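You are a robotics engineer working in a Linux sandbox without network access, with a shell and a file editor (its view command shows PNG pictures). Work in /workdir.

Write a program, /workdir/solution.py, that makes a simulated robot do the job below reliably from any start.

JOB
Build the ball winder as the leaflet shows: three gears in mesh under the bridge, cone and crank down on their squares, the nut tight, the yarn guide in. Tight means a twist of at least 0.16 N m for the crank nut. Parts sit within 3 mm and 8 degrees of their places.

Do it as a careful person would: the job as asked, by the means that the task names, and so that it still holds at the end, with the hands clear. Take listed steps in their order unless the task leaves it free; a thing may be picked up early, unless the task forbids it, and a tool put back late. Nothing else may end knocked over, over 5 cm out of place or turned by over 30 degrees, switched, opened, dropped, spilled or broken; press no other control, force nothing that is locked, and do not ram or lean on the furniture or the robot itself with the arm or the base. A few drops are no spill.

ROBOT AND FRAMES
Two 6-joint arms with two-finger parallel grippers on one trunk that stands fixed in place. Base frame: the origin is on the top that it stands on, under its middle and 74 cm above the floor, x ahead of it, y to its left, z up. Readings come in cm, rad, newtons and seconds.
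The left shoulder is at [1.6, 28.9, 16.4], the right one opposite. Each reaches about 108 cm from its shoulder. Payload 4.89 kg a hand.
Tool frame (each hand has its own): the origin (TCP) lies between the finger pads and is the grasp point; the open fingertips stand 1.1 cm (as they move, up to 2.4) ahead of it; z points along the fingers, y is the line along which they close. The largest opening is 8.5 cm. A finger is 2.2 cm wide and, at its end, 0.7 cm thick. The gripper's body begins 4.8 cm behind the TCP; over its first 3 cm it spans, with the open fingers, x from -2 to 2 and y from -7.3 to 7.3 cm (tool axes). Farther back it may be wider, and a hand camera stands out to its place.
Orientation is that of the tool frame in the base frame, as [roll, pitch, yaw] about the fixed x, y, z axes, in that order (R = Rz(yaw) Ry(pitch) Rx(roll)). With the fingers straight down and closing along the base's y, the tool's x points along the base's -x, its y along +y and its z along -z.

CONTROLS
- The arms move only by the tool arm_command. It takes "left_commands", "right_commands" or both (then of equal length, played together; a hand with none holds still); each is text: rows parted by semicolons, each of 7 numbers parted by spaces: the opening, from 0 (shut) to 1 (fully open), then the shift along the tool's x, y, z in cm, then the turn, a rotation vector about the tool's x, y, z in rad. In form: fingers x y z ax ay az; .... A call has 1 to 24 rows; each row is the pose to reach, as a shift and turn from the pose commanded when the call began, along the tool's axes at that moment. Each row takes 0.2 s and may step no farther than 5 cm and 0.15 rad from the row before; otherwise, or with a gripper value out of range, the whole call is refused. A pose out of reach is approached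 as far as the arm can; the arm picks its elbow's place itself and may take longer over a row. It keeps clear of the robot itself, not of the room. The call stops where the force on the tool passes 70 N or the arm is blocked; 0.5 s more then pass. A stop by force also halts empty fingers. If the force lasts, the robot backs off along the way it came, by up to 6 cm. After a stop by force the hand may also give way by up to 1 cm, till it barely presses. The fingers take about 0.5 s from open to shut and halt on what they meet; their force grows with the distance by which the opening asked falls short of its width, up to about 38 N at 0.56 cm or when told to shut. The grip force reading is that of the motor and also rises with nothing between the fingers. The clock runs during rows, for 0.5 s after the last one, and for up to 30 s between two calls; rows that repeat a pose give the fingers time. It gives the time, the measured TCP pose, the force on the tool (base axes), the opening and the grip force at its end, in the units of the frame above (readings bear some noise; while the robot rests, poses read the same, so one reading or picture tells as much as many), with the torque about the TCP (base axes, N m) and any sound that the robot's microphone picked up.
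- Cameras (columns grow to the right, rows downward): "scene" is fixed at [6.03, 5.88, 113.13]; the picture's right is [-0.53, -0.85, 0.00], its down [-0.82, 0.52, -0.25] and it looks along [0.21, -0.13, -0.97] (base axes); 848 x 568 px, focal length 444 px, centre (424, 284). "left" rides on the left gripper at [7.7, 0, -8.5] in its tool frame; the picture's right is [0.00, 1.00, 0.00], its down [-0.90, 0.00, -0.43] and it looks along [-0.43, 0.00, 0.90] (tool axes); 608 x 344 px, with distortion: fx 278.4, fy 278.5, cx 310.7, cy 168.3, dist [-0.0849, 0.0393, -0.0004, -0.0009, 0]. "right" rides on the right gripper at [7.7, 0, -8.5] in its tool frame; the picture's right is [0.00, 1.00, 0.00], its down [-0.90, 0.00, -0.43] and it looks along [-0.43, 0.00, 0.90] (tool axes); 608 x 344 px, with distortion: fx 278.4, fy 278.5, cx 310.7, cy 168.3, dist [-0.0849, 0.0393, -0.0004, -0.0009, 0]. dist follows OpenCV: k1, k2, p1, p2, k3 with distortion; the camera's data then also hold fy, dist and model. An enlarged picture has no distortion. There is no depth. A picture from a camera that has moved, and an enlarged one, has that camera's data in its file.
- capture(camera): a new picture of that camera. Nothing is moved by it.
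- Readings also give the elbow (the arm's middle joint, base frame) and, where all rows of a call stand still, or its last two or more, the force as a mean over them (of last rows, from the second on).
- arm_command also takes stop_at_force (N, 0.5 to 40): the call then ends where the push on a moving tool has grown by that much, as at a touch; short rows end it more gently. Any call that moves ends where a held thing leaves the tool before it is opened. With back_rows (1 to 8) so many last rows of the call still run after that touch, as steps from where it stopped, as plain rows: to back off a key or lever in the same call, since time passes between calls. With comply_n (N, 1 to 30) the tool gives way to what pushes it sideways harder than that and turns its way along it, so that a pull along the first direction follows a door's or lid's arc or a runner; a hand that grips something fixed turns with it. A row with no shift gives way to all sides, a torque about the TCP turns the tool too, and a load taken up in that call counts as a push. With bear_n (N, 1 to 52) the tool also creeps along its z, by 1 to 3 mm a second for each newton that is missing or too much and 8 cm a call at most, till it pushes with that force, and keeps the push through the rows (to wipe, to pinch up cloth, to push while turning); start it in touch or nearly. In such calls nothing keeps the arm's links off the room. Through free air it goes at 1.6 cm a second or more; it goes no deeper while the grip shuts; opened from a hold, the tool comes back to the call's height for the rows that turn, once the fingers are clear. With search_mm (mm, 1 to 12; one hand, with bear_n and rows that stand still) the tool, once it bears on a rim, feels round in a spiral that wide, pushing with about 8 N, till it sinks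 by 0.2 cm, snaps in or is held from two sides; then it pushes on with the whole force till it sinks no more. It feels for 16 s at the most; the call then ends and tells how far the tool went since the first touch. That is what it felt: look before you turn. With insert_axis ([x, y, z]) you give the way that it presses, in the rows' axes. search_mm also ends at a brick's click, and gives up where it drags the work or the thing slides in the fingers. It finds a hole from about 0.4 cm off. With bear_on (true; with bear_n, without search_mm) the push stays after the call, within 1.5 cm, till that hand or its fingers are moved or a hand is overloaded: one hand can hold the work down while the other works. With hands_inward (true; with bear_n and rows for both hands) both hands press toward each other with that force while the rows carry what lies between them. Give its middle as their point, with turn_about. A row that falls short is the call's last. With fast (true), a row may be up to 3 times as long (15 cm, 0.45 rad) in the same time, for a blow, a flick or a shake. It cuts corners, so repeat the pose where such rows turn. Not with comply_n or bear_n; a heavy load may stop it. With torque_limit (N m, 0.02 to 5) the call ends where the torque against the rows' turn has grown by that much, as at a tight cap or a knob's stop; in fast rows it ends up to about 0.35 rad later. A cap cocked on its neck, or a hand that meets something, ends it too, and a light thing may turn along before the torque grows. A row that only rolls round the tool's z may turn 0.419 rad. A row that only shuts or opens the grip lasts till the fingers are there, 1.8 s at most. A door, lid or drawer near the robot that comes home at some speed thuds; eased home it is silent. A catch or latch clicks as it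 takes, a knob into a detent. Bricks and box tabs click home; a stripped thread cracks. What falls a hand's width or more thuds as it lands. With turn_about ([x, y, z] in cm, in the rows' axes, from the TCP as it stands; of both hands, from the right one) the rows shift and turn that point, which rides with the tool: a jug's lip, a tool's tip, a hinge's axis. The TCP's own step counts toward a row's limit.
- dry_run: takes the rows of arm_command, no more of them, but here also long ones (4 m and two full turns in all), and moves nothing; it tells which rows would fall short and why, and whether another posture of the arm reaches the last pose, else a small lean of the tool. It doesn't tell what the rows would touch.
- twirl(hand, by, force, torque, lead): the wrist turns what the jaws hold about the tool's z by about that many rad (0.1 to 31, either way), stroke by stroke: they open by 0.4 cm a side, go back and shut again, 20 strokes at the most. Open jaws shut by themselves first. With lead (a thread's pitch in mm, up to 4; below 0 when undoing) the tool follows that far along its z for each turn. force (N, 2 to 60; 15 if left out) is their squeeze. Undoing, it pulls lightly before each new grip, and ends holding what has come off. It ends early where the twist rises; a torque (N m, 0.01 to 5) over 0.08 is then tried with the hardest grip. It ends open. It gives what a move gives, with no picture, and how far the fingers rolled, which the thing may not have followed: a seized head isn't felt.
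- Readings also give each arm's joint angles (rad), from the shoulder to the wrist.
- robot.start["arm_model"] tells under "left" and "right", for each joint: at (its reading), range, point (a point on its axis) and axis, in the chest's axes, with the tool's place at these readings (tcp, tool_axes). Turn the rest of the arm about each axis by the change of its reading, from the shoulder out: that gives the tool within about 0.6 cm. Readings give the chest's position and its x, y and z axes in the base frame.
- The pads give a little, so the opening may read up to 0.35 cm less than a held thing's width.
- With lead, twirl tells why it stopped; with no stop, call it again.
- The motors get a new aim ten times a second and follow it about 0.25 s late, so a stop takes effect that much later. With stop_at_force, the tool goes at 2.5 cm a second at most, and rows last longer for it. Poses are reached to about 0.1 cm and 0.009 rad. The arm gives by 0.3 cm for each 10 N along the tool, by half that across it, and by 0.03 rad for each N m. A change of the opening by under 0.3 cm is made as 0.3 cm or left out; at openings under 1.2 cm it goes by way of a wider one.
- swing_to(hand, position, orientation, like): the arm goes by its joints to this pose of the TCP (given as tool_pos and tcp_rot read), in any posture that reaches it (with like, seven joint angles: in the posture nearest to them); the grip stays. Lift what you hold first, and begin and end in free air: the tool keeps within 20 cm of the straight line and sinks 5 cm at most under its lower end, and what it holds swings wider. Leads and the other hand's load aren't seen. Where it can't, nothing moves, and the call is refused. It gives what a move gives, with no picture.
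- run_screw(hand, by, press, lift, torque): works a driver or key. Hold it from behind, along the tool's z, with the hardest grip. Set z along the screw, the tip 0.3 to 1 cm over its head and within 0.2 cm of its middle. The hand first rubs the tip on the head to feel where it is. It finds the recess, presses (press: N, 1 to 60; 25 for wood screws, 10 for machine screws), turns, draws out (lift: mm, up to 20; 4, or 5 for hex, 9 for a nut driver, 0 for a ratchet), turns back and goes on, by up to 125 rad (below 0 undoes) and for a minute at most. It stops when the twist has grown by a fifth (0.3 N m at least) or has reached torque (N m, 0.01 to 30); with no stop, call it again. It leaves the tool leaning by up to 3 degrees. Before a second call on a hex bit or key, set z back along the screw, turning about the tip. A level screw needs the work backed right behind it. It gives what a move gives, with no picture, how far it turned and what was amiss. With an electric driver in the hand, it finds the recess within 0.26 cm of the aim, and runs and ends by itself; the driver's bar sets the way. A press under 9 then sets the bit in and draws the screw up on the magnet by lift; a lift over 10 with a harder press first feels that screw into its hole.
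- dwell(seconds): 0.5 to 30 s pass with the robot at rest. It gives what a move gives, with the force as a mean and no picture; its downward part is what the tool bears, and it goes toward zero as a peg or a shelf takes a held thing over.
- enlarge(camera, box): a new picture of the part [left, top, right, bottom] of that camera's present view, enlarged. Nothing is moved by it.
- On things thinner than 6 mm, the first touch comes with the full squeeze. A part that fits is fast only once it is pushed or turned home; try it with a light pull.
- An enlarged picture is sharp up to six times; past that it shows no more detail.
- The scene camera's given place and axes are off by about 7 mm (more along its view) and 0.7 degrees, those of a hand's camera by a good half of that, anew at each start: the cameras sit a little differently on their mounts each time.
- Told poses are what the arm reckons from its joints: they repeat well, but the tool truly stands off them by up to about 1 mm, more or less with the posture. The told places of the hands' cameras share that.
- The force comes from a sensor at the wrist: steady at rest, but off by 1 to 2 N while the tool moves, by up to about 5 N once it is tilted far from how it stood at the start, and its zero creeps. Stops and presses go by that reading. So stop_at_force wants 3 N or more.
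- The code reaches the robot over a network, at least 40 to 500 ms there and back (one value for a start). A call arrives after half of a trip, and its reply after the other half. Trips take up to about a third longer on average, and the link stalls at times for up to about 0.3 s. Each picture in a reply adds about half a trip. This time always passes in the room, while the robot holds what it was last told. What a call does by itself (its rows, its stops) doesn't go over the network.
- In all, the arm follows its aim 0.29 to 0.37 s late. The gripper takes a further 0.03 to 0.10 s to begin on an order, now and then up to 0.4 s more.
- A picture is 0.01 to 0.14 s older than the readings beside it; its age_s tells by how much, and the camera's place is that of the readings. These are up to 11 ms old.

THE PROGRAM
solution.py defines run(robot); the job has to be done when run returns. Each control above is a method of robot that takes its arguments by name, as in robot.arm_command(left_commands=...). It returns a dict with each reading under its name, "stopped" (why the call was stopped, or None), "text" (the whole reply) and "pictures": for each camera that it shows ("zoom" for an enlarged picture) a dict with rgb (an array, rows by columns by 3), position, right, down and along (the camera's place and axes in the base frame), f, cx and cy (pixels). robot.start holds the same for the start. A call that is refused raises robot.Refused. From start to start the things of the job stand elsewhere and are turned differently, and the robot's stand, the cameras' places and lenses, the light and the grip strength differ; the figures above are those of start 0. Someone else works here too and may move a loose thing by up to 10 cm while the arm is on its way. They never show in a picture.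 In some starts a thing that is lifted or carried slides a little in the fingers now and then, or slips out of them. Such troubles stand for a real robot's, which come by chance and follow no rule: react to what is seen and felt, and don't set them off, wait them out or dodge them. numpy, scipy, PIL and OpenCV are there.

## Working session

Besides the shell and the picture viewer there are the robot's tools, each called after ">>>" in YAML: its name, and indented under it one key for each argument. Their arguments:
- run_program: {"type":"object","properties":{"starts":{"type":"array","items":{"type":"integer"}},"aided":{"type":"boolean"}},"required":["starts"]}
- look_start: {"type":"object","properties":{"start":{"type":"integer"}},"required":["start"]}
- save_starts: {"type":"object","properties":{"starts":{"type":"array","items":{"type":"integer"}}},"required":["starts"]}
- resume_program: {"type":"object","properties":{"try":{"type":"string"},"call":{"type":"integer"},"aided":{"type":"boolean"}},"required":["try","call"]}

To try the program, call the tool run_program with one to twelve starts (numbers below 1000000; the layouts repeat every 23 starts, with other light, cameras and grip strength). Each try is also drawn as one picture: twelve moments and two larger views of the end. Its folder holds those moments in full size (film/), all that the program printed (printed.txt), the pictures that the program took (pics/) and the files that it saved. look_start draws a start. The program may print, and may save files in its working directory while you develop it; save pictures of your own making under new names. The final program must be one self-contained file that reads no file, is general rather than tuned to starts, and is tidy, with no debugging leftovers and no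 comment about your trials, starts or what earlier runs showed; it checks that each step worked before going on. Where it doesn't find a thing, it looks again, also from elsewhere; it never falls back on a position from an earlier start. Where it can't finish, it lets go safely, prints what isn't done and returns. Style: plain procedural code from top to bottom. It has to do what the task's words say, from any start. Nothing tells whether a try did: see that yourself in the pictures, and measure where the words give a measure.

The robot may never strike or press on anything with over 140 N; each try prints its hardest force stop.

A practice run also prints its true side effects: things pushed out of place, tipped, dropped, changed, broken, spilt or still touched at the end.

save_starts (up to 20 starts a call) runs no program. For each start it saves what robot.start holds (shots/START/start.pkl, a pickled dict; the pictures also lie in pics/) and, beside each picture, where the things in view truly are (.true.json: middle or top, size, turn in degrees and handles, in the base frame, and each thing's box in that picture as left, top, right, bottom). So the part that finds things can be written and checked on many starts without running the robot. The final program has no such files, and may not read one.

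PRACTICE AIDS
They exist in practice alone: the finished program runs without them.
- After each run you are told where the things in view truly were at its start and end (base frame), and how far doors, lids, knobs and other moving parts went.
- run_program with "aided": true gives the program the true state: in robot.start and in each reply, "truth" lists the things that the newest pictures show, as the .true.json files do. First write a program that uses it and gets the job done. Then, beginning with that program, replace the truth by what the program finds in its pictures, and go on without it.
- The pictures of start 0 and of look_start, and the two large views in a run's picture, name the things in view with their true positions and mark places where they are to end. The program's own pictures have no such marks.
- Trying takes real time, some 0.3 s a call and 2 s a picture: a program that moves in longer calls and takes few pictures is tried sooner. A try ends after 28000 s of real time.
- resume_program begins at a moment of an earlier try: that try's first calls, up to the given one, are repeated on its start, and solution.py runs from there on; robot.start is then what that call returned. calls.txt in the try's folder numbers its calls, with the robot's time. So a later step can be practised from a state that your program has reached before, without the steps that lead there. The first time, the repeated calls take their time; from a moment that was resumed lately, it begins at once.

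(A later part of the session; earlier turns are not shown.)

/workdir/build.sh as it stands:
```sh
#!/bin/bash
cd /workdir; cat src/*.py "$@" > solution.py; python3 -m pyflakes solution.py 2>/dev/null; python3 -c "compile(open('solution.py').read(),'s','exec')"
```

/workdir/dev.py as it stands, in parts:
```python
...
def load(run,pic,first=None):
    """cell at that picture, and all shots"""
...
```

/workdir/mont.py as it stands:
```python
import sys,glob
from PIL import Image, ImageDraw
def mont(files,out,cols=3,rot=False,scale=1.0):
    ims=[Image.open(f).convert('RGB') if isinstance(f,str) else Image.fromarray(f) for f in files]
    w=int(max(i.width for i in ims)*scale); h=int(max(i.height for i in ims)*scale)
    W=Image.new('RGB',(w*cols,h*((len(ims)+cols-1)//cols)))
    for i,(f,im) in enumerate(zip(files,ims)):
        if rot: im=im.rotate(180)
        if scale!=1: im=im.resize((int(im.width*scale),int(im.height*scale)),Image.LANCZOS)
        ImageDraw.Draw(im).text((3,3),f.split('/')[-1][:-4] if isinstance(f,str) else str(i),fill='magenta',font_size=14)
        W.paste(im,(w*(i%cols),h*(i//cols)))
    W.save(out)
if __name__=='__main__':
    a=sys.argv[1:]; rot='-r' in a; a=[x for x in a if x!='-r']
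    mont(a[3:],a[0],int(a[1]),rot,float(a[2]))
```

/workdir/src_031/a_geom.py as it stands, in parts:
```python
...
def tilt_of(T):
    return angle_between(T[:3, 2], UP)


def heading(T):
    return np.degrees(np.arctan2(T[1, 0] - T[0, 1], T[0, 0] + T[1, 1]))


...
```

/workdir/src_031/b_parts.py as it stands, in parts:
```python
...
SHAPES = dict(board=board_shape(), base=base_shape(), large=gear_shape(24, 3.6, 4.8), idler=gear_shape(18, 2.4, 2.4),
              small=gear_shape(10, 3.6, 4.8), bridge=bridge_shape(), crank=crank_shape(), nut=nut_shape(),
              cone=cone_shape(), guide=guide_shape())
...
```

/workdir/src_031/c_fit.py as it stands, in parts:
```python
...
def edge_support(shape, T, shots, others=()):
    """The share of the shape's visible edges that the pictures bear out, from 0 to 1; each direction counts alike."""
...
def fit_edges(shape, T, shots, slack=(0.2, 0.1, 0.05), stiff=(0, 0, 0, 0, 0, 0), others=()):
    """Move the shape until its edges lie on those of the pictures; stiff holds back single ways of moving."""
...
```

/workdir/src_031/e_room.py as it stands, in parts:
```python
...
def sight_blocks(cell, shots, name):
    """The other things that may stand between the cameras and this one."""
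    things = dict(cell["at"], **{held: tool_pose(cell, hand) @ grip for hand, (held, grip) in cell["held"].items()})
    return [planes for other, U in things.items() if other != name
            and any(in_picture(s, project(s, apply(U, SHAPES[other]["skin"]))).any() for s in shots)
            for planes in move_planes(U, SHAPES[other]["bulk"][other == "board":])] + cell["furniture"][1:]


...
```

```bash
cd /workdir && cat src/i_hold.py src/j_fit.py src/k_run.py
```

```text
def close_in(cell, name, shots):
    """Bring a hand over the part and look once more from there. Gives the plan to follow, or None."""
    for _ in range(3):
        old = cell["at"][name]
        plan = next((plan for plan in islice(plans_for(cell, name), 25) if travel(
            cell, plan["hand"], plan["ready"], plan["wide"], [plan["ready"] @ shift(0, 0, BACK + 0.4)])), None)
        if plan is None:
            return None
        shots = [*shots[-2:], take(cell, plan["hand"], name, old, 1.5)]
        others = sight_blocks(cell, shots, name)
        support, T = refined(name, old, shots[-1:], others)
        if support < 1.2 * SUPPORT[name]:
            support, T = max((support, T), locate(cell, name, shots[-1:], old), key=lambda fit: fit[0])
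        if support < SUPPORT[name]:
            return None
        # Pictures from several ways give the depth better, as long as their told places agree.
        joint = refined(name, T, shots, others)[1]
        if edge_support(SHAPES[name], joint, shots[-1:], others) > 0.9 * support:
            T = joint
        cell["at"][name] = above_ground(cell, name, T, shots[-1])
        change = to_vector(inv(old) @ cell["at"][name])
        if np.linalg.norm(change[:3]) < 0.5 and np.linalg.norm(change[3:]) < 0.1:
            return plan
    return None


def held_at(cell, hand):
    return tool_pose(cell, hand) @ cell["held"][hand][1]


def holds(cell, hand, plan):
    return abs(cell["now"][hand + "_width"] - plan["width"]) < 0.5


def lift(cell, name, plan):
    """Raise the held part straight up until it is off whatever it sat on. Tells whether it is still held."""
    hand = plan["hand"]
    shape, T, least = SHAPES[name], held_at(cell, hand), 2.0 if name == "guide" else 1.5
    under = [(SHAPES[other], U) for other, U in cell["at"].items()
             if other != "board" and gap_between(shape, T, SHAPES[other], U) < 0.1]
    if under:
        clear = (z for z in np.arange(least, 9, 0.5) if all(gap_between(shape, shift(0, 0, z) @ T, *u) > 0.5 for u in under))
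        slide(cell, hand, next(clear, 9), 25)
    else:
        move(cell, hand, [shift(0, 0, least + 1) @ cell["aim"][hand]], length=0.8)
    return holds(cell, hand, plan) or lose(cell, hand)


def take_hold(cell, name, plan):
    """Bring the fingers round the part and close them. Tells whether it is between them."""
    hand, tool = plan["hand"], cell["at"][name] @ plan["pose"]
    cell["tried"].append(tool)
    move(cell, hand, [tool @ shift(0, 0, 1.5 - BACK)], plan["opening"])
    if move(cell, hand, [tool], length=0.5, stop_at_force=8):
        move(cell, hand, [tool], 0.0)
        width = cell["now"][hand + "_width"]
        # A part that is only to be put down again may turn a little as the fingers close on it.
        if not plan["direct"] and width > 0.7 and abs(width - plan["width"]) < 1.2:
            plan["width"] = width
        if holds(cell, hand, plan):
            cell["held"][hand] = (name, inv(plan["pose"]))
            del cell["at"][name]
            return True
    let_go(cell, hand, plan["opening"])
    return False


def lose(cell, hand):
    """The part has slipped. If the fingers still pinch it, they set it down on the spot; else it has fallen a little
    back along their way. There it is to be looked for."""
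    move(cell, hand, [cell["aim"][hand]], 0.0)
    name, T, width = cell["held"][hand][0], held_at(cell, hand), cell["now"][hand + "_width"]
    back = (cell["tried"][-1] - cell["aim"][hand])[:3, 3] * (1, 1, 0)
    spot = apply(T, SHAPES[name]["middle"]) + unit(back) * min(4.0, np.linalg.norm(back))
    cell["at"][name], cell["lost"] = resting(cell, name, spot, T), True
    del cell["held"][hand]
    if width > 0.4:
        move(cell, hand, [shift(0, 0, 2 - cell["aim"][hand][2, 3]) @ cell["aim"][hand]], length=0.4, stop_at_force=5)
        move(cell, hand, [cell["aim"][hand]], width + 1.5)
    move(cell, hand, [shift(0, 0, 7) @ cell["aim"][hand]], length=1.5)
    return False


def let_go(cell, hand, opening):
    """Open the fingers and draw the hand back."""
    if hand in cell["held"]:
        cell["at"][cell["held"][hand][0]] = held_at(cell, hand)
        del cell["held"][hand]
    move(cell, hand, [cell["aim"][hand]], opening)
    move(cell, hand, [cell["aim"][hand] @ shift(0, 0, -BACK)], length=1.5)


def check_grip(cell, hand):
    """See how the part sits in the fingers, where it may have slid or swung. Tells whether it was seen there."""
    name, grip = cell["held"][hand]
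    shot = take(cell, hand, name, held_at(cell, hand), 1.5)
    tool = shot["tool"]
    support, T = refined(name, tool @ grip, [shot], (), (0.15, 0.1, 0.05))
    if support < 1.5 * SUPPORT[name]:
        pads = tool @ shift(0, 0, 1.5)
        guesses = [pads @ turn((0, 1, 0), swing) @ inv(pads) @ tool @ grip for swing in range(-40, 41, 4)]
        for _, U in best_matches(SHAPES[name], guesses, shot, 2.0, 0.1, ways=tool[:3, [0, 2]].T)[:3]:
            support, T = max((support, T), refined(name, U, [shot], (), (0.15, 0.1, 0.05)), key=lambda fit: fit[0])
    if support > SUPPORT[name]:
        cell["held"][hand] = (name, inv(tool) @ T)
    return support > SUPPORT[name]


def put_down(cell, name, plan):
    """Set the held part on a free piece of the board."""
    hand = plan["hand"]
    check_grip(cell, hand)
    grasp = dict(plan, pose=inv(cell["held"][hand][1]))
    for _, T in places_for(cell, hand, name, grasp, rests(cell, name, grasp, free_spot(cell, hand, name))):
        if travel(cell, hand, shift(0, 0, 2) @ T @ grasp["pose"], then=[T @ grasp["pose"]]) or not holds(cell, hand, plan):
            break
    if not holds(cell, hand, plan):
        return lose(cell, hand)
    low = apply(held_at(cell, hand), SHAPES[name]["corners"])[:, 2].min()
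    move(cell, hand, [shift(0, 0, -low - 0.5) @ cell["aim"][hand]], length=0.25, stop_at_force=5)
    let_go(cell, hand, plan["width"] + 1.2)


# ---------------------------------------------------------------- fitting the parts

# How far above its seat each part is still clear of what it goes onto.
ENTRY = dict(large=6.1, idler=2.4, small=4.6, bridge=3.5, crank=2.5, nut=0.45, cone=1.2, guide=1.45)


def nearest_seat(cell, name, T):
    if name in ("nut", "cone"):
        seat = seats(cell, name)[0][1]
        return seat @ spin(heading(inv(seat) @ T))
    return min((seat for _, seat in seats(cell, name)), key=lambda seat: abs(heading(inv(seat) @ T)))


def slide(cell, hand, rise, force):
    """Go straight up or down slowly, giving way to the sides. Tells whether nothing stopped the hand."""
    calls = int(np.ceil(abs(rise) / 3.5))
    for _ in range(calls):
        move(cell, hand, [shift(0, 0, rise / calls) @ cell["aim"][hand]], length=0.15, comply_n=2, stop_at_force=force)
        if cell["now"]["stopped"]:
            return False
    return True


def height_over(cell, hand, seat):
    return held_at(cell, hand)[2, 3] - seat[2, 3]


def lower_onto(cell, hand, name, seat):
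    """Set the held part right above its seat and lower it until it is stopped. Gives its height over the seat."""
    above = shift(0, 0, ENTRY[name] + 0.5) @ seat @ inv(cell["held"][hand][1])
    move(cell, hand, [shift(0, 0, above[2, 3] - cell["aim"][hand][2, 3]) @ cell["aim"][hand], above], length=0.5)
    slide(cell, hand, -height_over(cell, hand, seat) - 0.25, dict(nut=5, cone=10).get(name, 18))
    return height_over(cell, hand, seat)


def find_square(cell, hand, seat):
    """Try the cone on its square at one turn after another until it sinks. Tells whether it did.

    Its hole can't be seen, but the nearer the right turn, the deeper it sits in the chamfer."""
    ways, way, tried, heights = np.arange(-45, 45), 0, [], []
    while len(tried) < 14 and cell["now"][hand + "_width"] > 1:
        tried.append(way)
        heights.append(lower_onto(cell, hand, "cone", seat @ spin(way)))
        if heights[-1] < 0.8:
            return True
        off = np.abs(wrap(ways[:, None] - np.array(tried), 90))
        way = ways[np.argmin(np.var(heights - 0.008 * np.minimum(off, 35), axis=1) + (off.min(1) < 3))]
    return False


def push_home(cell, hand, name, seat):
    """From above its seat, bring the held part down on it, feeling round if it sticks. Tells whether it went home."""
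    if name != "cone":
        lower_onto(cell, hand, name, seat)
    elif not find_square(cell, hand, seat):
        return False
    if height_over(cell, hand, seat) > 0.25:
        axis = (-cell["aim"][hand][2, :3]).round(4).tolist()
        move(cell, hand, [cell["aim"][hand]] * 2, bear_n=25 if name == "guide" else 12, search_mm=3, insert_axis=axis)
        slide(cell, hand, -max(0, height_over(cell, hand, seat)) - 0.25, 18)
    return height_over(cell, hand, seat) < 0.25


def fit_part(cell, name, plan):
    """Carry the held part to its seat and push it home. Tells whether it got there."""
    hand, hover = plan["hand"], shift(0, 0, ENTRY[name] + 1.2)
    for _ in range(4):
        grasp = dict(plan, pose=inv(cell["held"][hand][1]))
        places = islice(places_for(cell, hand, name, grasp, seats(cell, name)), 5)
        if not any(travel(cell, hand, hover @ T @ grasp["pose"], then=[T @ grasp["pose"]]) or not holds(cell, hand, plan)
                   for _, T in places):
            return False
        if not holds(cell, hand, plan):
            return lose(cell, hand)
        if not follow_base(cell, [take(cell, hand)]) or not check_grip(cell, hand):
            return False
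        seat = nearest_seat(cell, name, held_at(cell, hand))
        off = to_vector(inv(hover @ seat) @ held_at(cell, hand))
        if np.linalg.norm(off[:3]) > 1.0 or np.linalg.norm(off[3:]) > 0.1:
            continue
        home = push_home(cell, hand, name, seat)
        if not holds(cell, hand, plan):
            return lose(cell, hand)
        if home:
            return True
        slide(cell, hand, (hover @ seat)[2, 3] - held_at(cell, hand)[2, 3], 25)
    return False


def twist_on_nut(cell, hand):
    """Turn the nut on with the hardest grip and give the twist that it then holds against, in N m."""
    move(cell, hand, [cell["aim"][hand]], 0.0)
    twists = []
    for _ in range(6):
        move(cell, hand, [cell["aim"][hand] @ spin(part) for part in (2, 4, 4, 4)])
        twists.append(-tool_pose(cell, hand)[:3, 2] @ cell["now"][hand + "_moment"])
    move(cell, hand, [cell["aim"][hand]], 4.1)
    return np.mean(sorted(twists)[-3:])


def follow_crank(cell, shots):
    """See where the crank stands now, since the nut may have dragged it round."""
    others, ways = sight_blocks(cell, shots, "crank"), [cell["at"]["crank"] @ spin(way) for way in range(0, 360, 2)]
    cell["at"]["crank"] = max(ways, key=lambda T: edge_evidence(SHAPES["crank"], T, shots, others))


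def tighten(cell, hand):
    """Run the nut down its thread from where the hand has set it, and make it tight. Tells whether it is."""
    grip = cell["held"][hand][1]
    if held_at(cell, hand)[2, 3] > THREAD_START - 0.2:
        nut, start, angle = held_at(cell, hand), cell["aim"][hand], np.degrees(min(3.0, 2.9 - joints_now(cell, hand)[5]))
        goals = [nut @ spin(-part) @ inv(nut) @ start for part in np.linspace(0, angle, max(5, int(angle / 7.5) + 2))[1:]]
        move(cell, hand, goals, bear_n=5, comply_n=2)
    cell["at"]["nut"] = held_at(cell, hand)
    del cell["held"][hand]
    twist = 0.0
    for turns in (2.5, 2.5, 2.0, 1.0, 1.0, 1.0):
        before = cell["at"]["nut"][2, 3]
        reply = cell["robot"].twirl(hand=hand, by=2 * np.pi * turns, lead=10 * PITCH, torque=0.21)
        cell["width"][hand] = take_reply(cell, hand, reply)[hand + "_width"]
        nut = tool_pose(cell, hand) @ grip
        shots = [take(cell, hand, "nut", nut, 1.5)]
        support, cell["at"]["nut"] = refined("nut", nut, shots, sight_blocks(cell, shots, "nut"))
        if support < SUPPORT["nut"] or tilt_of(cell["at"]["nut"]) > 6:
            break
        if reply["stopped"] or cell["at"]["nut"][2, 3] < THREAD_END + 0.15 or before - cell["at"]["nut"][2, 3] < 0.03:
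            twist = twist_on_nut(cell, hand)
            if twist > 1.2 * TIGHT:
                break
    return twist > TIGHT


def is_seated(cell, name, slack=0.35):
    """Whether the part is on its seat, give or take the slack in height."""
    T = cell["at"][name]
    seat = nearest_seat(cell, name, T) @ shift(0, 0, THREAD_END - THREAD_START if name == "nut" else 0)
    off = np.abs(to_vector(inv(seat) @ T))
    turned = name != "large" and off[5] > np.radians(9)
    return off[:2].max() < 0.27 and off[2] < slack and np.linalg.norm(off[3:5]) < np.radians(7) and not turned


def sits_right(cell, hand, name):
    """Look at the part just let go of, and tell whether it is on its seat."""
    move(cell, hand, [cell["aim"][hand] @ shift(0, 0, -2)], WIDEST)
    wide = [take(cell, hand)]
    follow_base(cell, wide)
    if name == "nut":
        follow_crank(cell, wide)
    shots = [take(cell, hand, name, cell["at"][name])]
    support, cell["at"][name] = refined(name, cell["at"][name], shots, sight_blocks(cell, shots, name))
    return support > SUPPORT[name] and is_seated(cell, name)


def do_step(cell, name):
    """Find the part, take it (anew from the board, where the first grip won't do) and fit it."""
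    for _ in range(14):
        shots = look_for(cell, name)
        if shots is None:
            return False
        plan = close_in(cell, name, shots)
        if name != "nut" and is_seated(cell, name):
            return True
        on_thread = name == "nut" and is_seated(cell, name, 1.0)
        if plan is None or not take_hold(cell, name, plan):
            continue
        hand = plan["hand"]
        if on_thread or (lift(cell, name, plan) and plan["direct"] and fit_part(cell, name, plan)):
            firm = name != "nut" or tighten(cell, hand)
            let_go(cell, hand, plan["width"] + (1.3 if name == "nut" else 0.9))
            if sits_right(cell, hand, name) and firm:
                return True
        elif hand in cell["held"]:
            put_down(cell, name, plan)
    return False


# ---------------------------------------------------------------- the job

def new_cell(robot):
    """All that the program knows: readings, where things are, what the hands hold, and which steps are done."""
    cell = dict(robot=robot, now=robot.start, moved=False, lost=False, at={}, held={}, done=[], tried=[],
                arm={hand: read_arm(robot.start, hand) for hand in HANDS},
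                mount={hand: np.eye(4) for hand in HANDS}, width={hand: WIDEST for hand in HANDS})
    cell["aim"], cell["furniture"] = {hand: tool_pose(cell, hand) for hand in HANDS}, furniture(cell)
    cell["parked"] = {hand: balls_of(arm, joints_for(arm, parking(hand))) for hand, arm in cell["arm"].items()}
    return cell


def find_things(cell):
    """Look over the table, measure the winder's base and the cameras, and note where the parts seem to lie."""
    for hand in HANDS:
        move(cell, hand, [shift(0, 0, max(0, 35 - cell["aim"][hand][2, 3])) @ cell["aim"][hand]])
    for sweep in range(4):
        cell["at"] = {}
        wide = [shot for hand in HANDS for shot in survey(cell, hand, sweep)]
        places = [T for merit, T in sightings(cell, "base", wide) if merit > 0.1]
        if places:
            cell["at"]["base"] = places[0]
            cell["at"]["board"] = find_board(cell, wide)
            cell["furniture"] = furniture(cell)
            if all(calibrate(cell, hand) for hand in HANDS[::-1]):
                break
    else:
        return False
    for shot in wide:
        shot["pose"] = shot["told"] @ cell["mount"][shot["hand"]]
    board = fit_edges(SHAPES["board"], cell["at"]["board"], wide, (0.8, 0.4), FLAT, cell["furniture"][1:])
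    cell["at"].update(board=board, guide=board @ shift(*STAND, 1.3) @ spin(90), bridge=board @ shift(*RESTS, 1.7))
    for name in ("large", "idler", "small", "cone", "nut", "crank"):
        for _, T in sightings(cell, name, wide)[:1]:
            cell["at"][name] = T
    return True


def run(robot):
    cell = new_cell(robot)
    for name in STEPS if find_things(cell) else ():
        if not do_step(cell, name):
            break
        cell["done"].append(name)
    for hand in HANDS:
        park(cell, hand)
    missing = [name for name in STEPS if name not in cell["done"]]
    print("Not done: " + ", ".join(missing) if missing else "The winder is built.")
```

```bash
cd /workdir && ./build.sh; cat dev.py t41.py ed.py; ls runs | tail -20; cat ev.sh dr.sh
```

```text
import pickle,glob,time,sys,json,os
for f in sorted(glob.glob('/workdir/src/*.py')): exec(compile(open(f).read(),f,'exec'))
from mont import mont
np.set_printoptions(suppress=True,linewidth=170,precision=3)
def draw(s,items,scale=1,others=(),rot=True):
    im=cv2.resize(s['rgb'],None,fx=scale,fy=scale,interpolation=cv2.INTER_CUBIC)
    for name,T in items:
        p,t,w=visible_edges(SHAPES[name],T,s,others)
        if not len(p): continue
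        for u,v in (project(s,apply(T,p))+0.5)*scale-0.5:
            cv2.circle(im,(int(u*16),int(v*16)),10,(0,255,0) if name not in('base','board') else (255,0,255),-1,cv2.LINE_AA,4)
    return im[::-1,::-1].copy() if rot else im
NAMES={"winder project board":'board',"winder base":'base',"gear bridge":'bridge',"large gear":'large',"idler gear":'idler',"small gear":'small',"winding cone":'cone',"winder crank":'crank',"crank nut":'nut',"yarn guide":'guide'}
def truth_of(L,upto=None):
    T={}
    for n,kw,o in L[:upto]:
        if isinstance(o,dict) and o.get('truth'):
            t=o['truth']; t=t['things'] if isinstance(t,dict) else t
            for x in t:
                if x['name'] in NAMES: T[NAMES[x['name']]]=x
    return T
class _NoRobot:
    class Refused(Exception): pass
    def dry_run(s,**k): return dict(text="every row is in reach")
def load(run,pic,first=None):
    """cell at that picture, and all shots"""
    L=pickle.load(open(run+'/log.pkl','rb')); PP=pickle.load(open(run+'/shots.pkl','rb')); P=PP[pic]
    start=L[0][2]
    zs=[o['pictures']['zoom'] for n,kw,o in L if n=='enlarge']
    shots=[]
    for p,z in zip(PP,zs):
        s=dict(p['shot']); s['rgb']=z['rgb']; shots.append(s)
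    k=[i for i,e in enumerate(L) if e[0]=='enlarge'][pic]
    now=[o for nm,kw,o in L[:k+1] if isinstance(o,dict) and 'left_tool_pos' in o][-1]
    width={h:now[h+'_width'] for h in HANDS}
    r=_NoRobot(); r.start=start
    cell=dict(robot=r,now=now,moved=False,lost=False,at=P['at'],held=P['held'],done=P['done'],mount=P['mount'],width=width,arm={h:read_arm(start,h) for h in HANDS},**P.get('extra',{}))
    cell["aim"], cell["furniture"] = {hand: tool_pose(cell, hand) for hand in HANDS}, furniture(cell)
    cell["parked"] = {hand: balls_of(arm, joints_for(arm, parking(hand))) for hand, arm in cell["arm"].items()}; cell["tried"]=[]
    class Lazy(list):
        def __getitem__(s,i):
            x=list.__getitem__(s,i)
            if isinstance(x,dict) and 'lab' not in x: x['lab']=cv2.GaussianBlur(cv2.cvtColor(x["rgb"].astype(np.float32)/255,cv2.COLOR_RGB2Lab),(0,0),0.8)
            return x
    return cell,Lazy(shots),L,PP
from scipy.spatial import cKDTree
def fit_dims(build,dims,free,T,shots,cams=None,fitcam=False,reaches=(10,6,4,3),fixpose=(),per_shot=False,verbose=True):
    """joint fit of named dims, pose and (optionally) a shared camera correction"""
    dims=dict(dims); D=np.eye(4) if cams is None else cams
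    for reach in reaches:
      for it in range(2):
        shape=build(dims); A=[];B=[]
        var=[build({**dims,k:dims[k]+0.004}) for k in free]
        centre=apply(T,shape['middle'])
        for si,s in enumerate(shots):
            s['pose']=s['told']@D@s.get('own',np.eye(4))
            e=visible_edges(shape,T,s)
            if len(e[0])<5: continue
            P=apply(T,e[0]); across,off,clear=match_edges(s,P,e[1]@T[:3,:3].T,reach)
            w=np.sqrt(e[2]*clear/(1+(off/(0.35*reach))**2))
            rows,b=edge_equations(s,T,e,reach,centre)
            rc,_=edge_equations(s,T,e,reach,s['pose'][:3,3]); Rc=s['pose'][:3,:3]
            rc=-np.c_[rc[:,:3]@Rc,rc[:,3:]@Rc]
            uv=project(s,P); Jd=np.zeros((len(P),len(free)))
            for j,v in enumerate(var):
                d,i=cKDTree(np.c_[v['point'],0.05*np.abs(v['tangent'])]).query(np.c_[e[0],0.05*np.abs(e[1])])
                dp=v['point'][i]-e[0]; dp-=e[1]*(dp*e[1]).sum(1,keepdims=True); dp[np.linalg.norm(dp,axis=1)>0.012]=0
                Jd[:,j]=((project(s,apply(T,e[0]+dp))-uv)*across).sum(1)/0.004*w
            own=np.zeros((len(P),6*len(shots))); 
            if per_shot: own[:,6*si:6*si+6]=rc
            A.append(np.c_[rows,rc*fitcam,Jd,own]); B.append(b)
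        A=np.vstack(A);B=np.concatenate(B); n=A.shape[1]
        for k in fixpose: A[:,k]=0
        pri=np.zeros((6*len(shots),n)); pb=np.zeros(6*len(shots)); wv=np.array([40]*3+[1200]*3)*1.0
        for si,s in enumerate(shots):
            pri[6*si:6*si+6,12+len(free)+6*si:12+len(free)+6*si+6]=np.diag(wv); pb[6*si:6*si+6]=-wv*to_vector(s.get('own',np.eye(4)))
        x=np.linalg.lstsq(np.vstack([A,pri,np.eye(n)*6]),np.r_[B,pb*per_shot,np.zeros(n)],rcond=None)[0]
        T=moved(T,x[:6],centre); D=D@from_vector(x[6:12])
        for j,k in enumerate(free): dims[k]+=x[12+j]
        if per_shot:
            for si,s in enumerate(shots): s['own']=s.get('own',np.eye(4))@from_vector(x[12+len(free)+6*si:][:6])
      if verbose: print(reach,'rms',np.sqrt((B**2).mean()).round(3),'sup',round(edge_support(build(dims),T,shots),3))
    for s in shots: s['pose']=s['told']@D@s.get('own',np.eye(4))
    return dims,T,D
from dev import *
run=sys.argv[1]; pics=[int(a) for a in sys.argv[2:]]
cell,shots,L,PP=load(run,pics[0])
ims=[]
for p in pics:
    s=shots[p]; P=PP[p]; items=[(n,T) for n,T in P['at'].items() if n!='board']+[(n,s['tool']@g) for h,(n,g) in P['held'].items() if h==s['hand']]
    ims.append(draw(s,items,1)); ims.append(s['rgb'][::-1,::-1])
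    k=[i for i,e in enumerate(L) if e[0]=='enlarge'][p]
    print(p,{n:(t['centre'],t['yaw'],t['tilt']) for n,t in truth_of(L,k+1).items() if n!='board'})
    print('  ',{n:(T[:3,3].round(2).tolist(),round(heading(T),1)) for n,T in P['at'].items()})
h=max(i.shape[0] for i in ims); w=max(i.shape[1] for i in ims)
ims=[cv2.resize(i,(700,int(700*h/w))) for i in ims]
cv2.imwrite('v/a.png',np.vstack([np.hstack(ims[i:i+2]) for i in range(0,len(ims),2)])[...,::-1])
def sub(f,a,b):
    f='/workdir/src/'+f if '/' not in f and f!='devtail.py' else f
    s=open(f).read(); assert s.count(a)==1,(f,s.count(a),a); open(f,'w').write(s.replace(a,b))
def fn(f,name,new):
    import re
    f='/workdir/src/'+f; s=open(f).read()
    m=re.search(r'^def %s\(.*?(?=^\S|\Z)'%name,s,re.S|re.M); assert m,name
    m=re.search(r'^def %s\([^\n]*\n(?:[ ][^\n]*\n|\n)*'%name,s,re.M)
    open(f,'w').write(s[:m.start()]+(new.strip('\n')+'\n\n\n' if new else '')+s[m.end():])
030_start85
030_start86
030_start87
030_start88
030_start89
030_start90
031_start83
031_start90
031_start91
031_start92
031_start93
031_start94
031_start95
031_start96
032_start100
032_start101
032_start102
032_start97
032_start98
032_start99
#!/bin/bash
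# ev.sh RUN: events per start
for d in runs/$1_start*; do echo -n "${d#runs/}: "; grep -E "^> do_step|< put_down|< lose|take_hold  -> False|fit_part  -> False|push_home  -> False|sits_right  -> False|twist_on_nut  ->|close_in  -> None|look_for  -> None|= sightings.*pic[0-9][0-9]|Traceback|search_mm" $d/notes.txt | sed -E 's/^> do_step +([a-z]{2}).*/[\1]/; s/.*put_down.*/pd/; s/.*< lose.*/LOSE/; s/.*take_hold.*/TH!/; s/.*fit_part.*/FIT!/; s/.*push_home.*/PUSH!/; s/.*sits_right.*/SIT!/; s/.*twist_on_nut +-> ([-0-9.]+).*/\1/; s/.*close_in.*/CI!/; s/.*look_for.*/LF!/; s/.*= sightings.*/sv/; s/.*search_mm.*/srch/' | tr '\n' ' ' | sed -E 's/^(sv )*//; s/(\[..\] )+(\[..\] )/\2/g'; echo; done
#!/bin/bash
# dr.sh RUN: drops and what followed
for d in runs/$1_start*; do echo -n "${d#runs/0}: "; grep -E "DROP|^< do_step|< put_down|take_hold  -> False|push_home  -> False|sits_right  -> False|close_in  -> None|look_for  -> None|= sightings.*pic[0-9][0-9]|Traceback|held thing left" $d/notes.txt | sed -E 's/ *DROP ([a-z]+) from \[ *([-0-9]+)[.0-9]* +([-0-9]+)[.0-9]* +([-0-9]+)[.0-9]* *\] truth (.*)/@   \1 (\2 \3 \4) \5 :/; s/ yaw [-0-9.]+//; s/^< do_step  -> True.*/ok/; s/^< do_step  -> False.*/FAIL/; s/.*put_down.*/pd/; s/.*take_hold.*/TH!/; s/.*push_home.*/PUSH!/; s/.*sits_right.*/SIT!/; s/.*close_in.*/CI!/; s/.*look_for.*/LF!/; s/.*= sightings.*/sv/; s/.*held thing left.*/slip/' | tr '\n' ' ' | sed -E 's/^(sv )*//; s/(ok )+/ok /g; s/,//g' | tr '@' '\n'; echo; done
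```

```bash
cd /workdir && grep -n "follow_base" runs/032_start97/notes.txt | head -70; python3 t41.py runs/032_start97 161 163
```

```text
30:    = follow_base  [pic12] -> True (22.64 1.97 0.00 h0.1 t0.0) sup 0.61 
38:    = follow_base  [pic14] -> True (22.67 1.97 0.01 h0.3 t0.0) sup 0.80 
60:    = follow_base  [pic18] -> True (22.71 1.97 0.01 h0.3 t0.0) sup 0.68 
67:    = follow_base  [pic20] -> True (22.66 1.94 -0.00 h0.3 t0.0) sup 0.72 
157:    = follow_base  [pic34] -> True (22.63 1.97 -0.00 h0.2 t0.0) sup 0.87 
167:    = follow_base  [pic36] -> True (22.62 1.98 0.00 h0.2 t0.0) sup 0.90 
180:    = follow_base  [pic38] -> True (22.62 1.99 0.00 h0.2 t0.0) sup 0.88 
190:    = follow_base  [pic40] -> True (22.65 2.00 0.00 h0.3 t0.0) sup 0.89 
221:    = follow_base  [pic45] -> True (22.56 2.01 0.01 h-0.0 t0.0) sup 0.88 
231:    = follow_base  [pic47] -> True (22.53 2.01 0.01 h-0.2 t0.0) sup 0.89 
244:    = follow_base  [pic49] -> True (22.43 2.01 0.01 h-0.5 t0.0) sup 0.88 
254:    = follow_base  [pic51] -> True (22.31 1.99 0.01 h-0.9 t0.0) sup 0.86 
285:    = follow_base  [pic56] -> True (22.35 2.02 0.01 h-1.0 t0.0) sup 0.89 
295:    = follow_base  [pic58] -> True (22.26 2.03 0.01 h-1.3 t0.0) sup 0.90 
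308:    = follow_base  [pic60] -> True (22.27 2.03 0.01 h-1.3 t0.0) sup 0.90 
318:    = follow_base  [pic62] -> True (22.25 2.04 0.01 h-1.3 t0.0) sup 0.89 
349:    = follow_base  [pic67] -> True (22.18 2.02 0.01 h-1.5 t0.0) sup 0.89 
359:    = follow_base  [pic69] -> True (22.19 2.01 0.01 h-1.5 t0.0) sup 0.87 
372:    = follow_base  [pic71] -> True (22.22 1.99 0.01 h-1.4 t0.0) sup 0.78 
381:    = follow_base  [pic73] -> True (22.19 2.01 0.00 h-1.5 t0.0) sup 0.89 
412:    = follow_base  [pic78] -> True (22.20 2.01 0.01 h-1.5 t0.0) sup 0.90 
422:    = follow_base  [pic80] -> True (22.20 2.00 0.01 h-1.5 t0.0) sup 0.88 
435:    = follow_base  [pic82] -> True (22.19 2.01 0.01 h-1.6 t0.0) sup 0.89 
445:    = follow_base  [pic84] -> True (22.18 2.05 0.01 h-1.6 t0.0) sup 0.88 
476:    = follow_base  [pic89] -> True (22.18 2.05 0.01 h-1.7 t0.0) sup 0.85 
486:    = follow_base  [pic91] -> True (22.21 2.08 0.01 h-1.7 t0.0) sup 0.84 
496:    = follow_base  [pic93] -> True (22.17 2.08 0.01 h-1.8 t0.0) sup 0.85 
506:    = follow_base  [pic95] -> True (22.15 2.09 0.00 h-1.8 t0.0) sup 0.80 
537:    = follow_base  [pic100] -> True (22.16 2.09 0.00 h-1.8 t0.0) sup 0.90 
547:    = follow_base  [pic102] -> True (22.11 2.13 0.00 h-1.9 t0.0) sup 0.88 
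560:    = follow_base  [pic104] -> True (22.10 2.10 -0.00 h-1.9 t0.0) sup 0.77 
570:    = follow_base  [pic106] -> True (22.17 2.11 -0.00 h-1.7 t0.0) sup 0.90 
601:    = follow_base  [pic111] -> True (22.18 2.12 -0.00 h-1.7 t0.0) sup 0.88 
611:    = follow_base  [pic113] -> True (22.21 2.18 -0.00 h-1.7 t0.0) sup 0.87 
624:    = follow_base  [pic115] -> True (22.21 2.17 0.00 h-1.7 t0.0) sup 0.86 
634:    = follow_base  [pic117] -> True (22.26 2.25 -0.00 h-1.6 t0.0) sup 0.77 
665:    = follow_base  [pic122] -> True (22.26 2.28 0.00 h-1.7 t0.0) sup 0.87 
675:    = follow_base  [pic124] -> True (22.28 2.29 0.00 h-1.6 t0.0) sup 0.87 
688:    = follow_base  [pic126] -> True (22.31 2.30 0.00 h-1.5 t0.0) sup 0.90 
698:    = follow_base  [pic128] -> True (22.31 2.30 0.00 h-1.5 t0.0) sup 0.89 
729:    = follow_base  [pic133] -> True (22.15 2.31 0.00 h-2.0 t0.0) sup 0.85 
739:    = follow_base  [pic135] -> True (22.14 2.30 0.00 h-2.1 t0.0) sup 0.87 
752:    = follow_base  [pic137] -> True (22.15 2.31 0.01 h-2.1 t0.0) sup 0.90 
762:    = follow_base  [pic139] -> True (22.18 2.35 0.00 h-2.0 t0.0) sup 0.85 
792:    = follow_base  [pic144] -> True (22.17 2.40 0.01 h-2.1 t0.0) sup 0.88 
802:    = follow_base  [pic146] -> True (22.16 2.37 0.00 h-2.1 t0.0) sup 0.75 
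814:    = follow_base  [pic148] -> True (22.16 2.39 -0.00 h-2.2 t0.0) sup 0.71 
836:    = follow_base  [pic152] -> True (22.18 2.39 0.01 h-2.1 t0.0) sup 0.39 
844:    = follow_base  [pic154] -> True (22.17 2.37 0.02 h-2.1 t0.0) sup 0.41 
885:    = follow_base  [pic161] -> True (22.19 2.40 0.02 h-2.2 t0.0) sup 0.30 
894:    = follow_base  [pic163] -> True (21.90 2.41 0.02 h-2.3 t0.0) sup 0.24 
1006:    = follow_base  [pic192] -> False (21.90 2.41 0.02 h-2.3 t0.0) sup 0.22 
1028:    = follow_base  [pic196] -> False (21.90 2.41 0.02 h-2.3 t0.0) sup 0.22 
1050:    = follow_base  [pic200] -> True (21.97 2.34 0.01 h-2.0 t0.0) sup 0.17 
1059:    = follow_base  [pic202] -> True (21.78 2.31 0.00 h-1.6 t0.0) sup 0.30 
1081:    = follow_base  [pic207] -> True (19.33 -4.68 0.00 h-1.6 t0.0) sup 0.22 
1083:    = follow_base  [pic209] -> False (19.33 -4.68 0.00 h-1.6 t0.0) sup 0.00 
1105:    = follow_base  [pic213] -> False (19.33 -4.68 0.00 h-1.6 t0.0) sup 0.00 
1127:    = follow_base  [pic217] -> False (19.33 -4.68 0.00 h-1.6 t0.0) sup 0.00 
1149:    = follow_base  [pic221] -> False (19.33 -4.68 0.00 h-1.6 t0.0) sup 0.00 
1171:    = follow_base  [pic225] -> False (19.33 -4.68 0.00 h-1.6 t0.0) sup 0.00 
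1193:    = follow_base  [pic229] -> False (19.33 -4.68 0.00 h-1.6 t0.0) sup 0.00 
1237:    = follow_base  [pic237] -> False (19.33 -4.68 0.00 h-1.6 t0.0) sup 0.00 
1259:    = follow_base  [pic241] -> False (19.33 -4.68 0.00 h-1.6 t0.0) sup 0.00 
1281:    = follow_base  [pic245] -> False (19.33 -4.68 0.00 h-1.6 t0.0) sup 0.00 
1303:    = follow_base  [pic249] -> False (19.33 -4.68 0.00 h-1.6 t0.0) sup 0.00 
1325:    = follow_base  [pic253] -> False (19.33 -4.68 0.00 h-1.6 t0.0) sup 0.00 
1499:    = follow_base  [pic323] -> False (19.33 -4.68 0.00 h-1.6 t0.0) sup 0.08 
1521:    = follow_base  [pic327] -> False (19.33 -4.68 0.00 h-1.6 t0.0) sup 0.05 
1543:    = follow_base  [pic331] -> False (19.33 -4.68 0.00 h-1.6 t0.0) sup 0.04 
161 {'large': ([22.5, 8.6, 4.7], 92.0, 0), 'idler': ([22.3, 2.2, 3.5], 175.0, 0), 'small': ([22.1, -2.0, 4.7], -57.0, 0), 'bridge': ([22.3, 4.2, 5.4], -92.0, 0), 'cone': ([37.9, -15.9, 4.9], -95.0, 0), 'crank': ([20.2, 8.8, 11.9], 178.0, 0), 'guide': ([28.8, -29.1, 6.5], -90.0, 0), 'nut': ([25.0, -28.8, 1.9], -117.0, 0), 'base': ([22.2, 2.4, 4.7], -92.0, 0)}
   {'base': ([22.17, 2.37, 0.02], np.float64(-2.1)), 'board': ([30.69, 1.99, -0.0], np.float64(0.1)), 'guide': ([28.75, -29.01, 1.3], np.float64(90.1)), 'cone': ([37.71, -15.66, 0.9], np.float64(0.0)), 'nut': ([25.05, -28.55, 0.9], np.float64(11.2)), 'large': ([22.43, 8.58, 2.48], np.float64(-2.4)), 'idler': ([22.15, 2.21, 2.45], np.float64(-41.4)), 'small': ([22.01, -2.02, 2.52], np.float64(123.3)), 'bridge': ([22.25, 4.23, 5.13], np.float64(-2.0))}
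163 {'large': ([22.5, 8.6, 4.7], 88.0, 0), 'idler': ([22.3, 2.2, 3.5], 176.0, 0), 'small': ([22.1, -2.0, 4.7], -57.0, 0), 'bridge': ([22.3, 4.2, 5.4], -92.0, 0), 'cone': ([37.9, -15.9, 4.9], -95.0, 0), 'crank': ([20.1, 8.7, 8.0], 178.0, 4), 'guide': ([28.8, -29.1, 6.5], -90.0, 0), 'nut': ([25.0, -28.8, 1.9], -117.0, 0), 'base': ([22.2, 2.4, 4.7], -92.0, 0)}
   {'base': ([22.19, 2.4, 0.02], np.float64(-2.2)), 'board': ([30.69, 1.99, -0.0], np.float64(0.1)), 'guide': ([28.75, -29.01, 1.3], np.float64(90.1)), 'cone': ([37.71, -15.66, 0.9], np.float64(0.0)), 'nut': ([25.05, -28.55, 0.9], np.float64(11.2)), 'large': ([22.45, 8.62, 2.47], np.float64(-2.5)), 'idler': ([22.17, 2.25, 2.44], np.float64(-41.6)), 'small': ([22.01, -1.99, 2.51], np.float64(123.2)), 'bridge': ([22.27, 4.26, 5.13], np.float64(-2.1)), 'crank': ([22.59, 8.59, 5.91], np.float64(177.6))}
```

View /workdir/v/a.png

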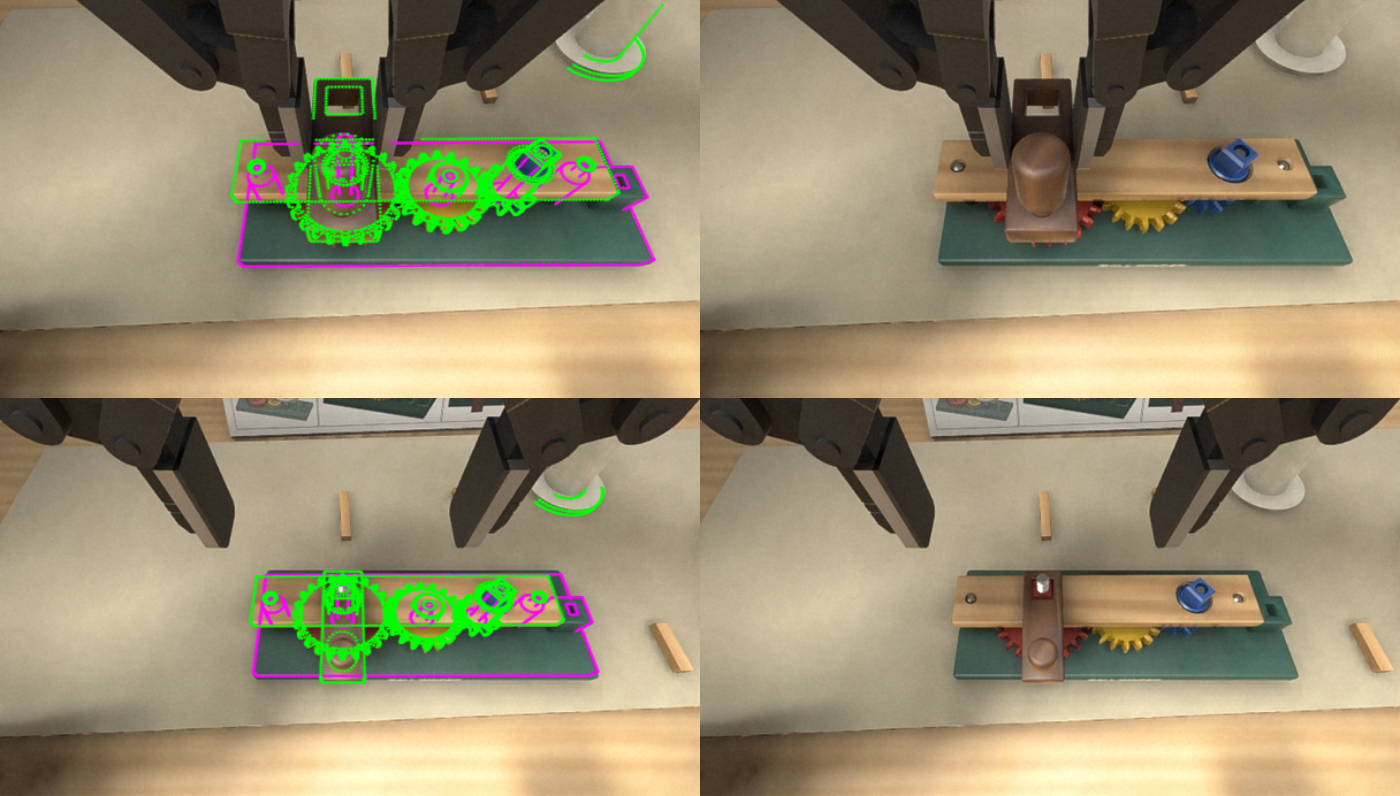

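```bash
cd /workdir && for d in runs/031_start*; do echo -n "$d: "; grep -E "follow_base|^> do_step" $d/notes.txt | sed -E 's/.*sup ([0-9.]+).*/\1/; s/^> do_step +([a-z]{2}).*/[\1]/' | tr '\n' ' '; echo; done
cat > t42.py <<'E'
from dev import *
run=sys.argv[1]
for p in map(int,sys.argv[2:]):
    cell,shots,L,PP=load(run,p); s=shots[p]
    old=cell['at']['base']; others=sight_blocks(cell,[s],'base')
    print(p,s['hand'],'old',old[:3,3],heading(old),edge_support(SHAPES['base'],old,[s],others))
    for stiff in ((30, 30, 150, 3e4, 3e4, 300),(0,0,0,0,0,0),(0,0,0,3e4,3e4,0)):
      for sl in ((0.2,0.1,0.1),(0.5,0.3,0.2,0.1,0.1)):
        T=fit_edges(SHAPES['base'],old,[s],sl,stiff,others)
        print('   ',stiff,sl,T[:3,3],round(heading(T),2),round(tilt_of(T),2),round(edge_support(SHAPES['base'],T,[s],others),2))
E
python3 t42.py runs/032_start97 148 152 154 161 163 192
```

```text
runs/031_start83: [la] 0.50 0.72 [id] 0.60 0.64 [sm] 0.85 0.72 [br] 0.79 0.81 [cr] 0.77 0.80 [nu] 0.75 0.89 [co] 0.72 0.63 [gu] 0.74 0.75 
runs/031_start90: [la] 0.77 0.79 [id] 0.67 0.70 [sm] 0.87 0.77 [br] 0.81 0.84 [cr] 0.81 0.79 [nu] 0.78 0.91 [co] 0.75 0.72 [gu] 0.72 0.72 
runs/031_start91: [la] 0.64 0.71 [id] 0.74 0.76 [sm] 0.84 0.76 [br] 0.65 0.77 [cr] 0.74 0.74 [nu] 0.74 0.84 [co] 0.63 0.68 [gu] 0.72 0.67 
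runs/031_start92: [la] 0.64 0.75 [id] 0.63 0.66 [sm] 0.81 0.76 [br] 0.75 0.83 [cr] 0.71 0.71 [nu] 0.79 0.87 [co] 0.73 0.68 [gu] 0.72 0.70 
runs/031_start93: [la] 0.64 0.71 [id] 0.61 0.64 [sm] 0.82 0.78 [br] 0.77 0.86 [cr] 0.81 0.80 [nu] 0.81 0.90 [co] 0.77 0.75 [gu] 0.76 0.78 
runs/031_start94: [la] 0.79 0.78 [id] 0.79 0.86 [sm] 0.78 0.80 0.78 [br] 0.84 0.84 [cr] 0.93 0.84 [nu] 0.87 0.94 [co] 0.82 0.88 [gu] 0.75 0.80 
runs/031_start95: [la] 0.76 0.80 [id] 0.82 0.86 [sm] 0.87 0.83 [br] 0.95 0.89 [cr] 0.82 0.85 [nu] 0.81 0.86 [co] 0.70 0.70 [gu] 0.70 0.71 
runs/031_start96: [la] 0.66 0.75 [id] 0.70 0.67 [sm] 0.81 0.81 [br] 0.83 0.85 [cr] 0.88 0.79 [nu] 0.85 0.87 [co] 0.67 0.68 [gu] 0.77 0.77 
148 left old [22.159  2.367  0.004] -2.1476441863851314 0.7109944894770169
    (30, 30, 150, 30000.0, 30000.0, 300) (0.2, 0.1, 0.1) [22.158  2.39  -0.   ] -2.16 0.0 0.73
    (30, 30, 150, 30000.0, 30000.0, 300) (0.5, 0.3, 0.2, 0.1, 0.1) [22.158  2.39  -0.   ] -2.16 0.0 0.73
    (0, 0, 0, 0, 0, 0) (0.2, 0.1, 0.1) [22.162  2.398 -0.016] -2.21 0.16 0.73
    (0, 0, 0, 0, 0, 0) (0.5, 0.3, 0.2, 0.1, 0.1) [22.162  2.398 -0.016] -2.21 0.16 0.73
    (0, 0, 0, 30000.0, 30000.0, 0) (0.2, 0.1, 0.1) [22.163  2.391 -0.018] -2.17 0.0 0.73
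    (0, 0, 0, 30000.0, 30000.0, 0) (0.5, 0.3, 0.2, 0.1, 0.1) [22.163  2.391 -0.018] -2.17 0.0 0.73
152 left old [22.158  2.39  -0.   ] -2.164119420197125 0.4322069506785068
    (30, 30, 150, 30000.0, 30000.0, 300) (0.2, 0.1, 0.1) [22.179  2.392  0.01 ] -2.15 0.0 0.46
    (30, 30, 150, 30000.0, 30000.0, 300) (0.5, 0.3, 0.2, 0.1, 0.1) [22.213  2.391  0.01 ] -1.84 0.0 0.48
    (0, 0, 0, 0, 0, 0) (0.2, 0.1, 0.1) [22.186  2.835  0.356] -2.04 3.02 0.64
    (0, 0, 0, 0, 0, 0) (0.5, 0.3, 0.2, 0.1, 0.1) [22.219  3.003  0.327] -2.03 1.44 0.68
    (0, 0, 0, 30000.0, 30000.0, 0) (0.2, 0.1, 0.1) [22.218  2.721  0.238] -2.07 0.0 0.6
    (0, 0, 0, 30000.0, 30000.0, 0) (0.5, 0.3, 0.2, 0.1, 0.1) [22.229  2.704  0.244] -1.95 0.0 0.6
154 left old [22.179  2.392  0.01 ] -2.1480517401933534 0.6416169488537629
    (30, 30, 150, 30000.0, 30000.0, 300) (0.2, 0.1, 0.1) [22.174  2.37   0.025] -2.06 0.0 0.66
    (30, 30, 150, 30000.0, 30000.0, 300) (0.5, 0.3, 0.2, 0.1, 0.1) [22.17   2.369  0.025] -2.04 0.0 0.66
    (0, 0, 0, 0, 0, 0) (0.2, 0.1, 0.1) [22.191  2.703  0.503] -2.2 0.83 0.76
    (0, 0, 0, 0, 0, 0) (0.5, 0.3, 0.2, 0.1, 0.1) [22.191  2.705  0.503] -2.2 0.82 0.76
    (0, 0, 0, 30000.0, 30000.0, 0) (0.2, 0.1, 0.1) [22.2    2.852  0.515] -2.15 0.0 0.7
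    (0, 0, 0, 30000.0, 30000.0, 0) (0.5, 0.3, 0.2, 0.1, 0.1) [22.201  2.868  0.524] -2.15 0.0 0.7
161 right old [22.174  2.37   0.025] -2.0567427815347923 0.43539976790764373
    (30, 30, 150, 30000.0, 30000.0, 300) (0.2, 0.1, 0.1) [22.187  2.402  0.02 ] -2.19 0.0 0.45
    (30, 30, 150, 30000.0, 30000.0, 300) (0.5, 0.3, 0.2, 0.1, 0.1) [22.187  2.402  0.02 ] -2.19 0.0 0.45
    (0, 0, 0, 0, 0, 0) (0.2, 0.1, 0.1) [22.2    2.416 -0.036] -2.31 0.34 0.46
    (0, 0, 0, 0, 0, 0) (0.5, 0.3, 0.2, 0.1, 0.1) [22.2    2.417 -0.039] -2.31 0.36 0.46
    (0, 0, 0, 30000.0, 30000.0, 0) (0.2, 0.1, 0.1) [22.193  2.395 -0.002] -2.2 0.0 0.45
    (0, 0, 0, 30000.0, 30000.0, 0) (0.5, 0.3, 0.2, 0.1, 0.1) [22.193  2.395 -0.002] -2.2 0.0 0.45
163 right old [22.187  2.402  0.02 ] -2.1906673771290746 0.2992250190442597
    (30, 30, 150, 30000.0, 30000.0, 300) (0.2, 0.1, 0.1) [22.166  2.405  0.018] -1.95 0.0 0.31
    (30, 30, 150, 30000.0, 30000.0, 300) (0.5, 0.3, 0.2, 0.1, 0.1) [22.076  2.401  0.015] -2.4 0.0 0.29
    (0, 0, 0, 0, 0, 0) (0.2, 0.1, 0.1) [22.152  2.379  0.03 ] -1.85 0.35 0.31
    (0, 0, 0, 0, 0, 0) (0.5, 0.3, 0.2, 0.1, 0.1) [21.863  2.374 -0.013] -2.27 1.29 0.37
    (0, 0, 0, 30000.0, 30000.0, 0) (0.2, 0.1, 0.1) [22.164  2.397 -0.001] -1.91 0.0 0.31
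    (0, 0, 0, 30000.0, 30000.0, 0) (0.5, 0.3, 0.2, 0.1, 0.1) [21.906  2.388 -0.032] -2.36 0.0 0.35
192 left old [21.896  2.406  0.015] -2.336692491802795 0.22113014496180244
    (30, 30, 150, 30000.0, 30000.0, 300) (0.2, 0.1, 0.1) [21.989  2.349  0.014] -2.07 0.0 0.28
    (30, 30, 150, 30000.0, 30000.0, 300) (0.5, 0.3, 0.2, 0.1, 0.1) [21.744  2.33   0.01 ] -3.29 0.0 0.25
    (0, 0, 0, 0, 0, 0) (0.2, 0.1, 0.1) [22.011  2.313  0.067] -1.83 0.84 0.29
    (0, 0, 0, 0, 0, 0) (0.5, 0.3, 0.2, 0.1, 0.1) [21.543  2.392 -0.174] -3.13 2.94 0.27
    (0, 0, 0, 30000.0, 30000.0, 0) (0.2, 0.1, 0.1) [22.003  2.327 -0.011] -2.05 0.0 0.28
    (0, 0, 0, 30000.0, 30000.0, 0) (0.5, 0.3, 0.2, 0.1, 0.1) [21.711  2.309 -0.018] -3.45 0.0 0.27
```

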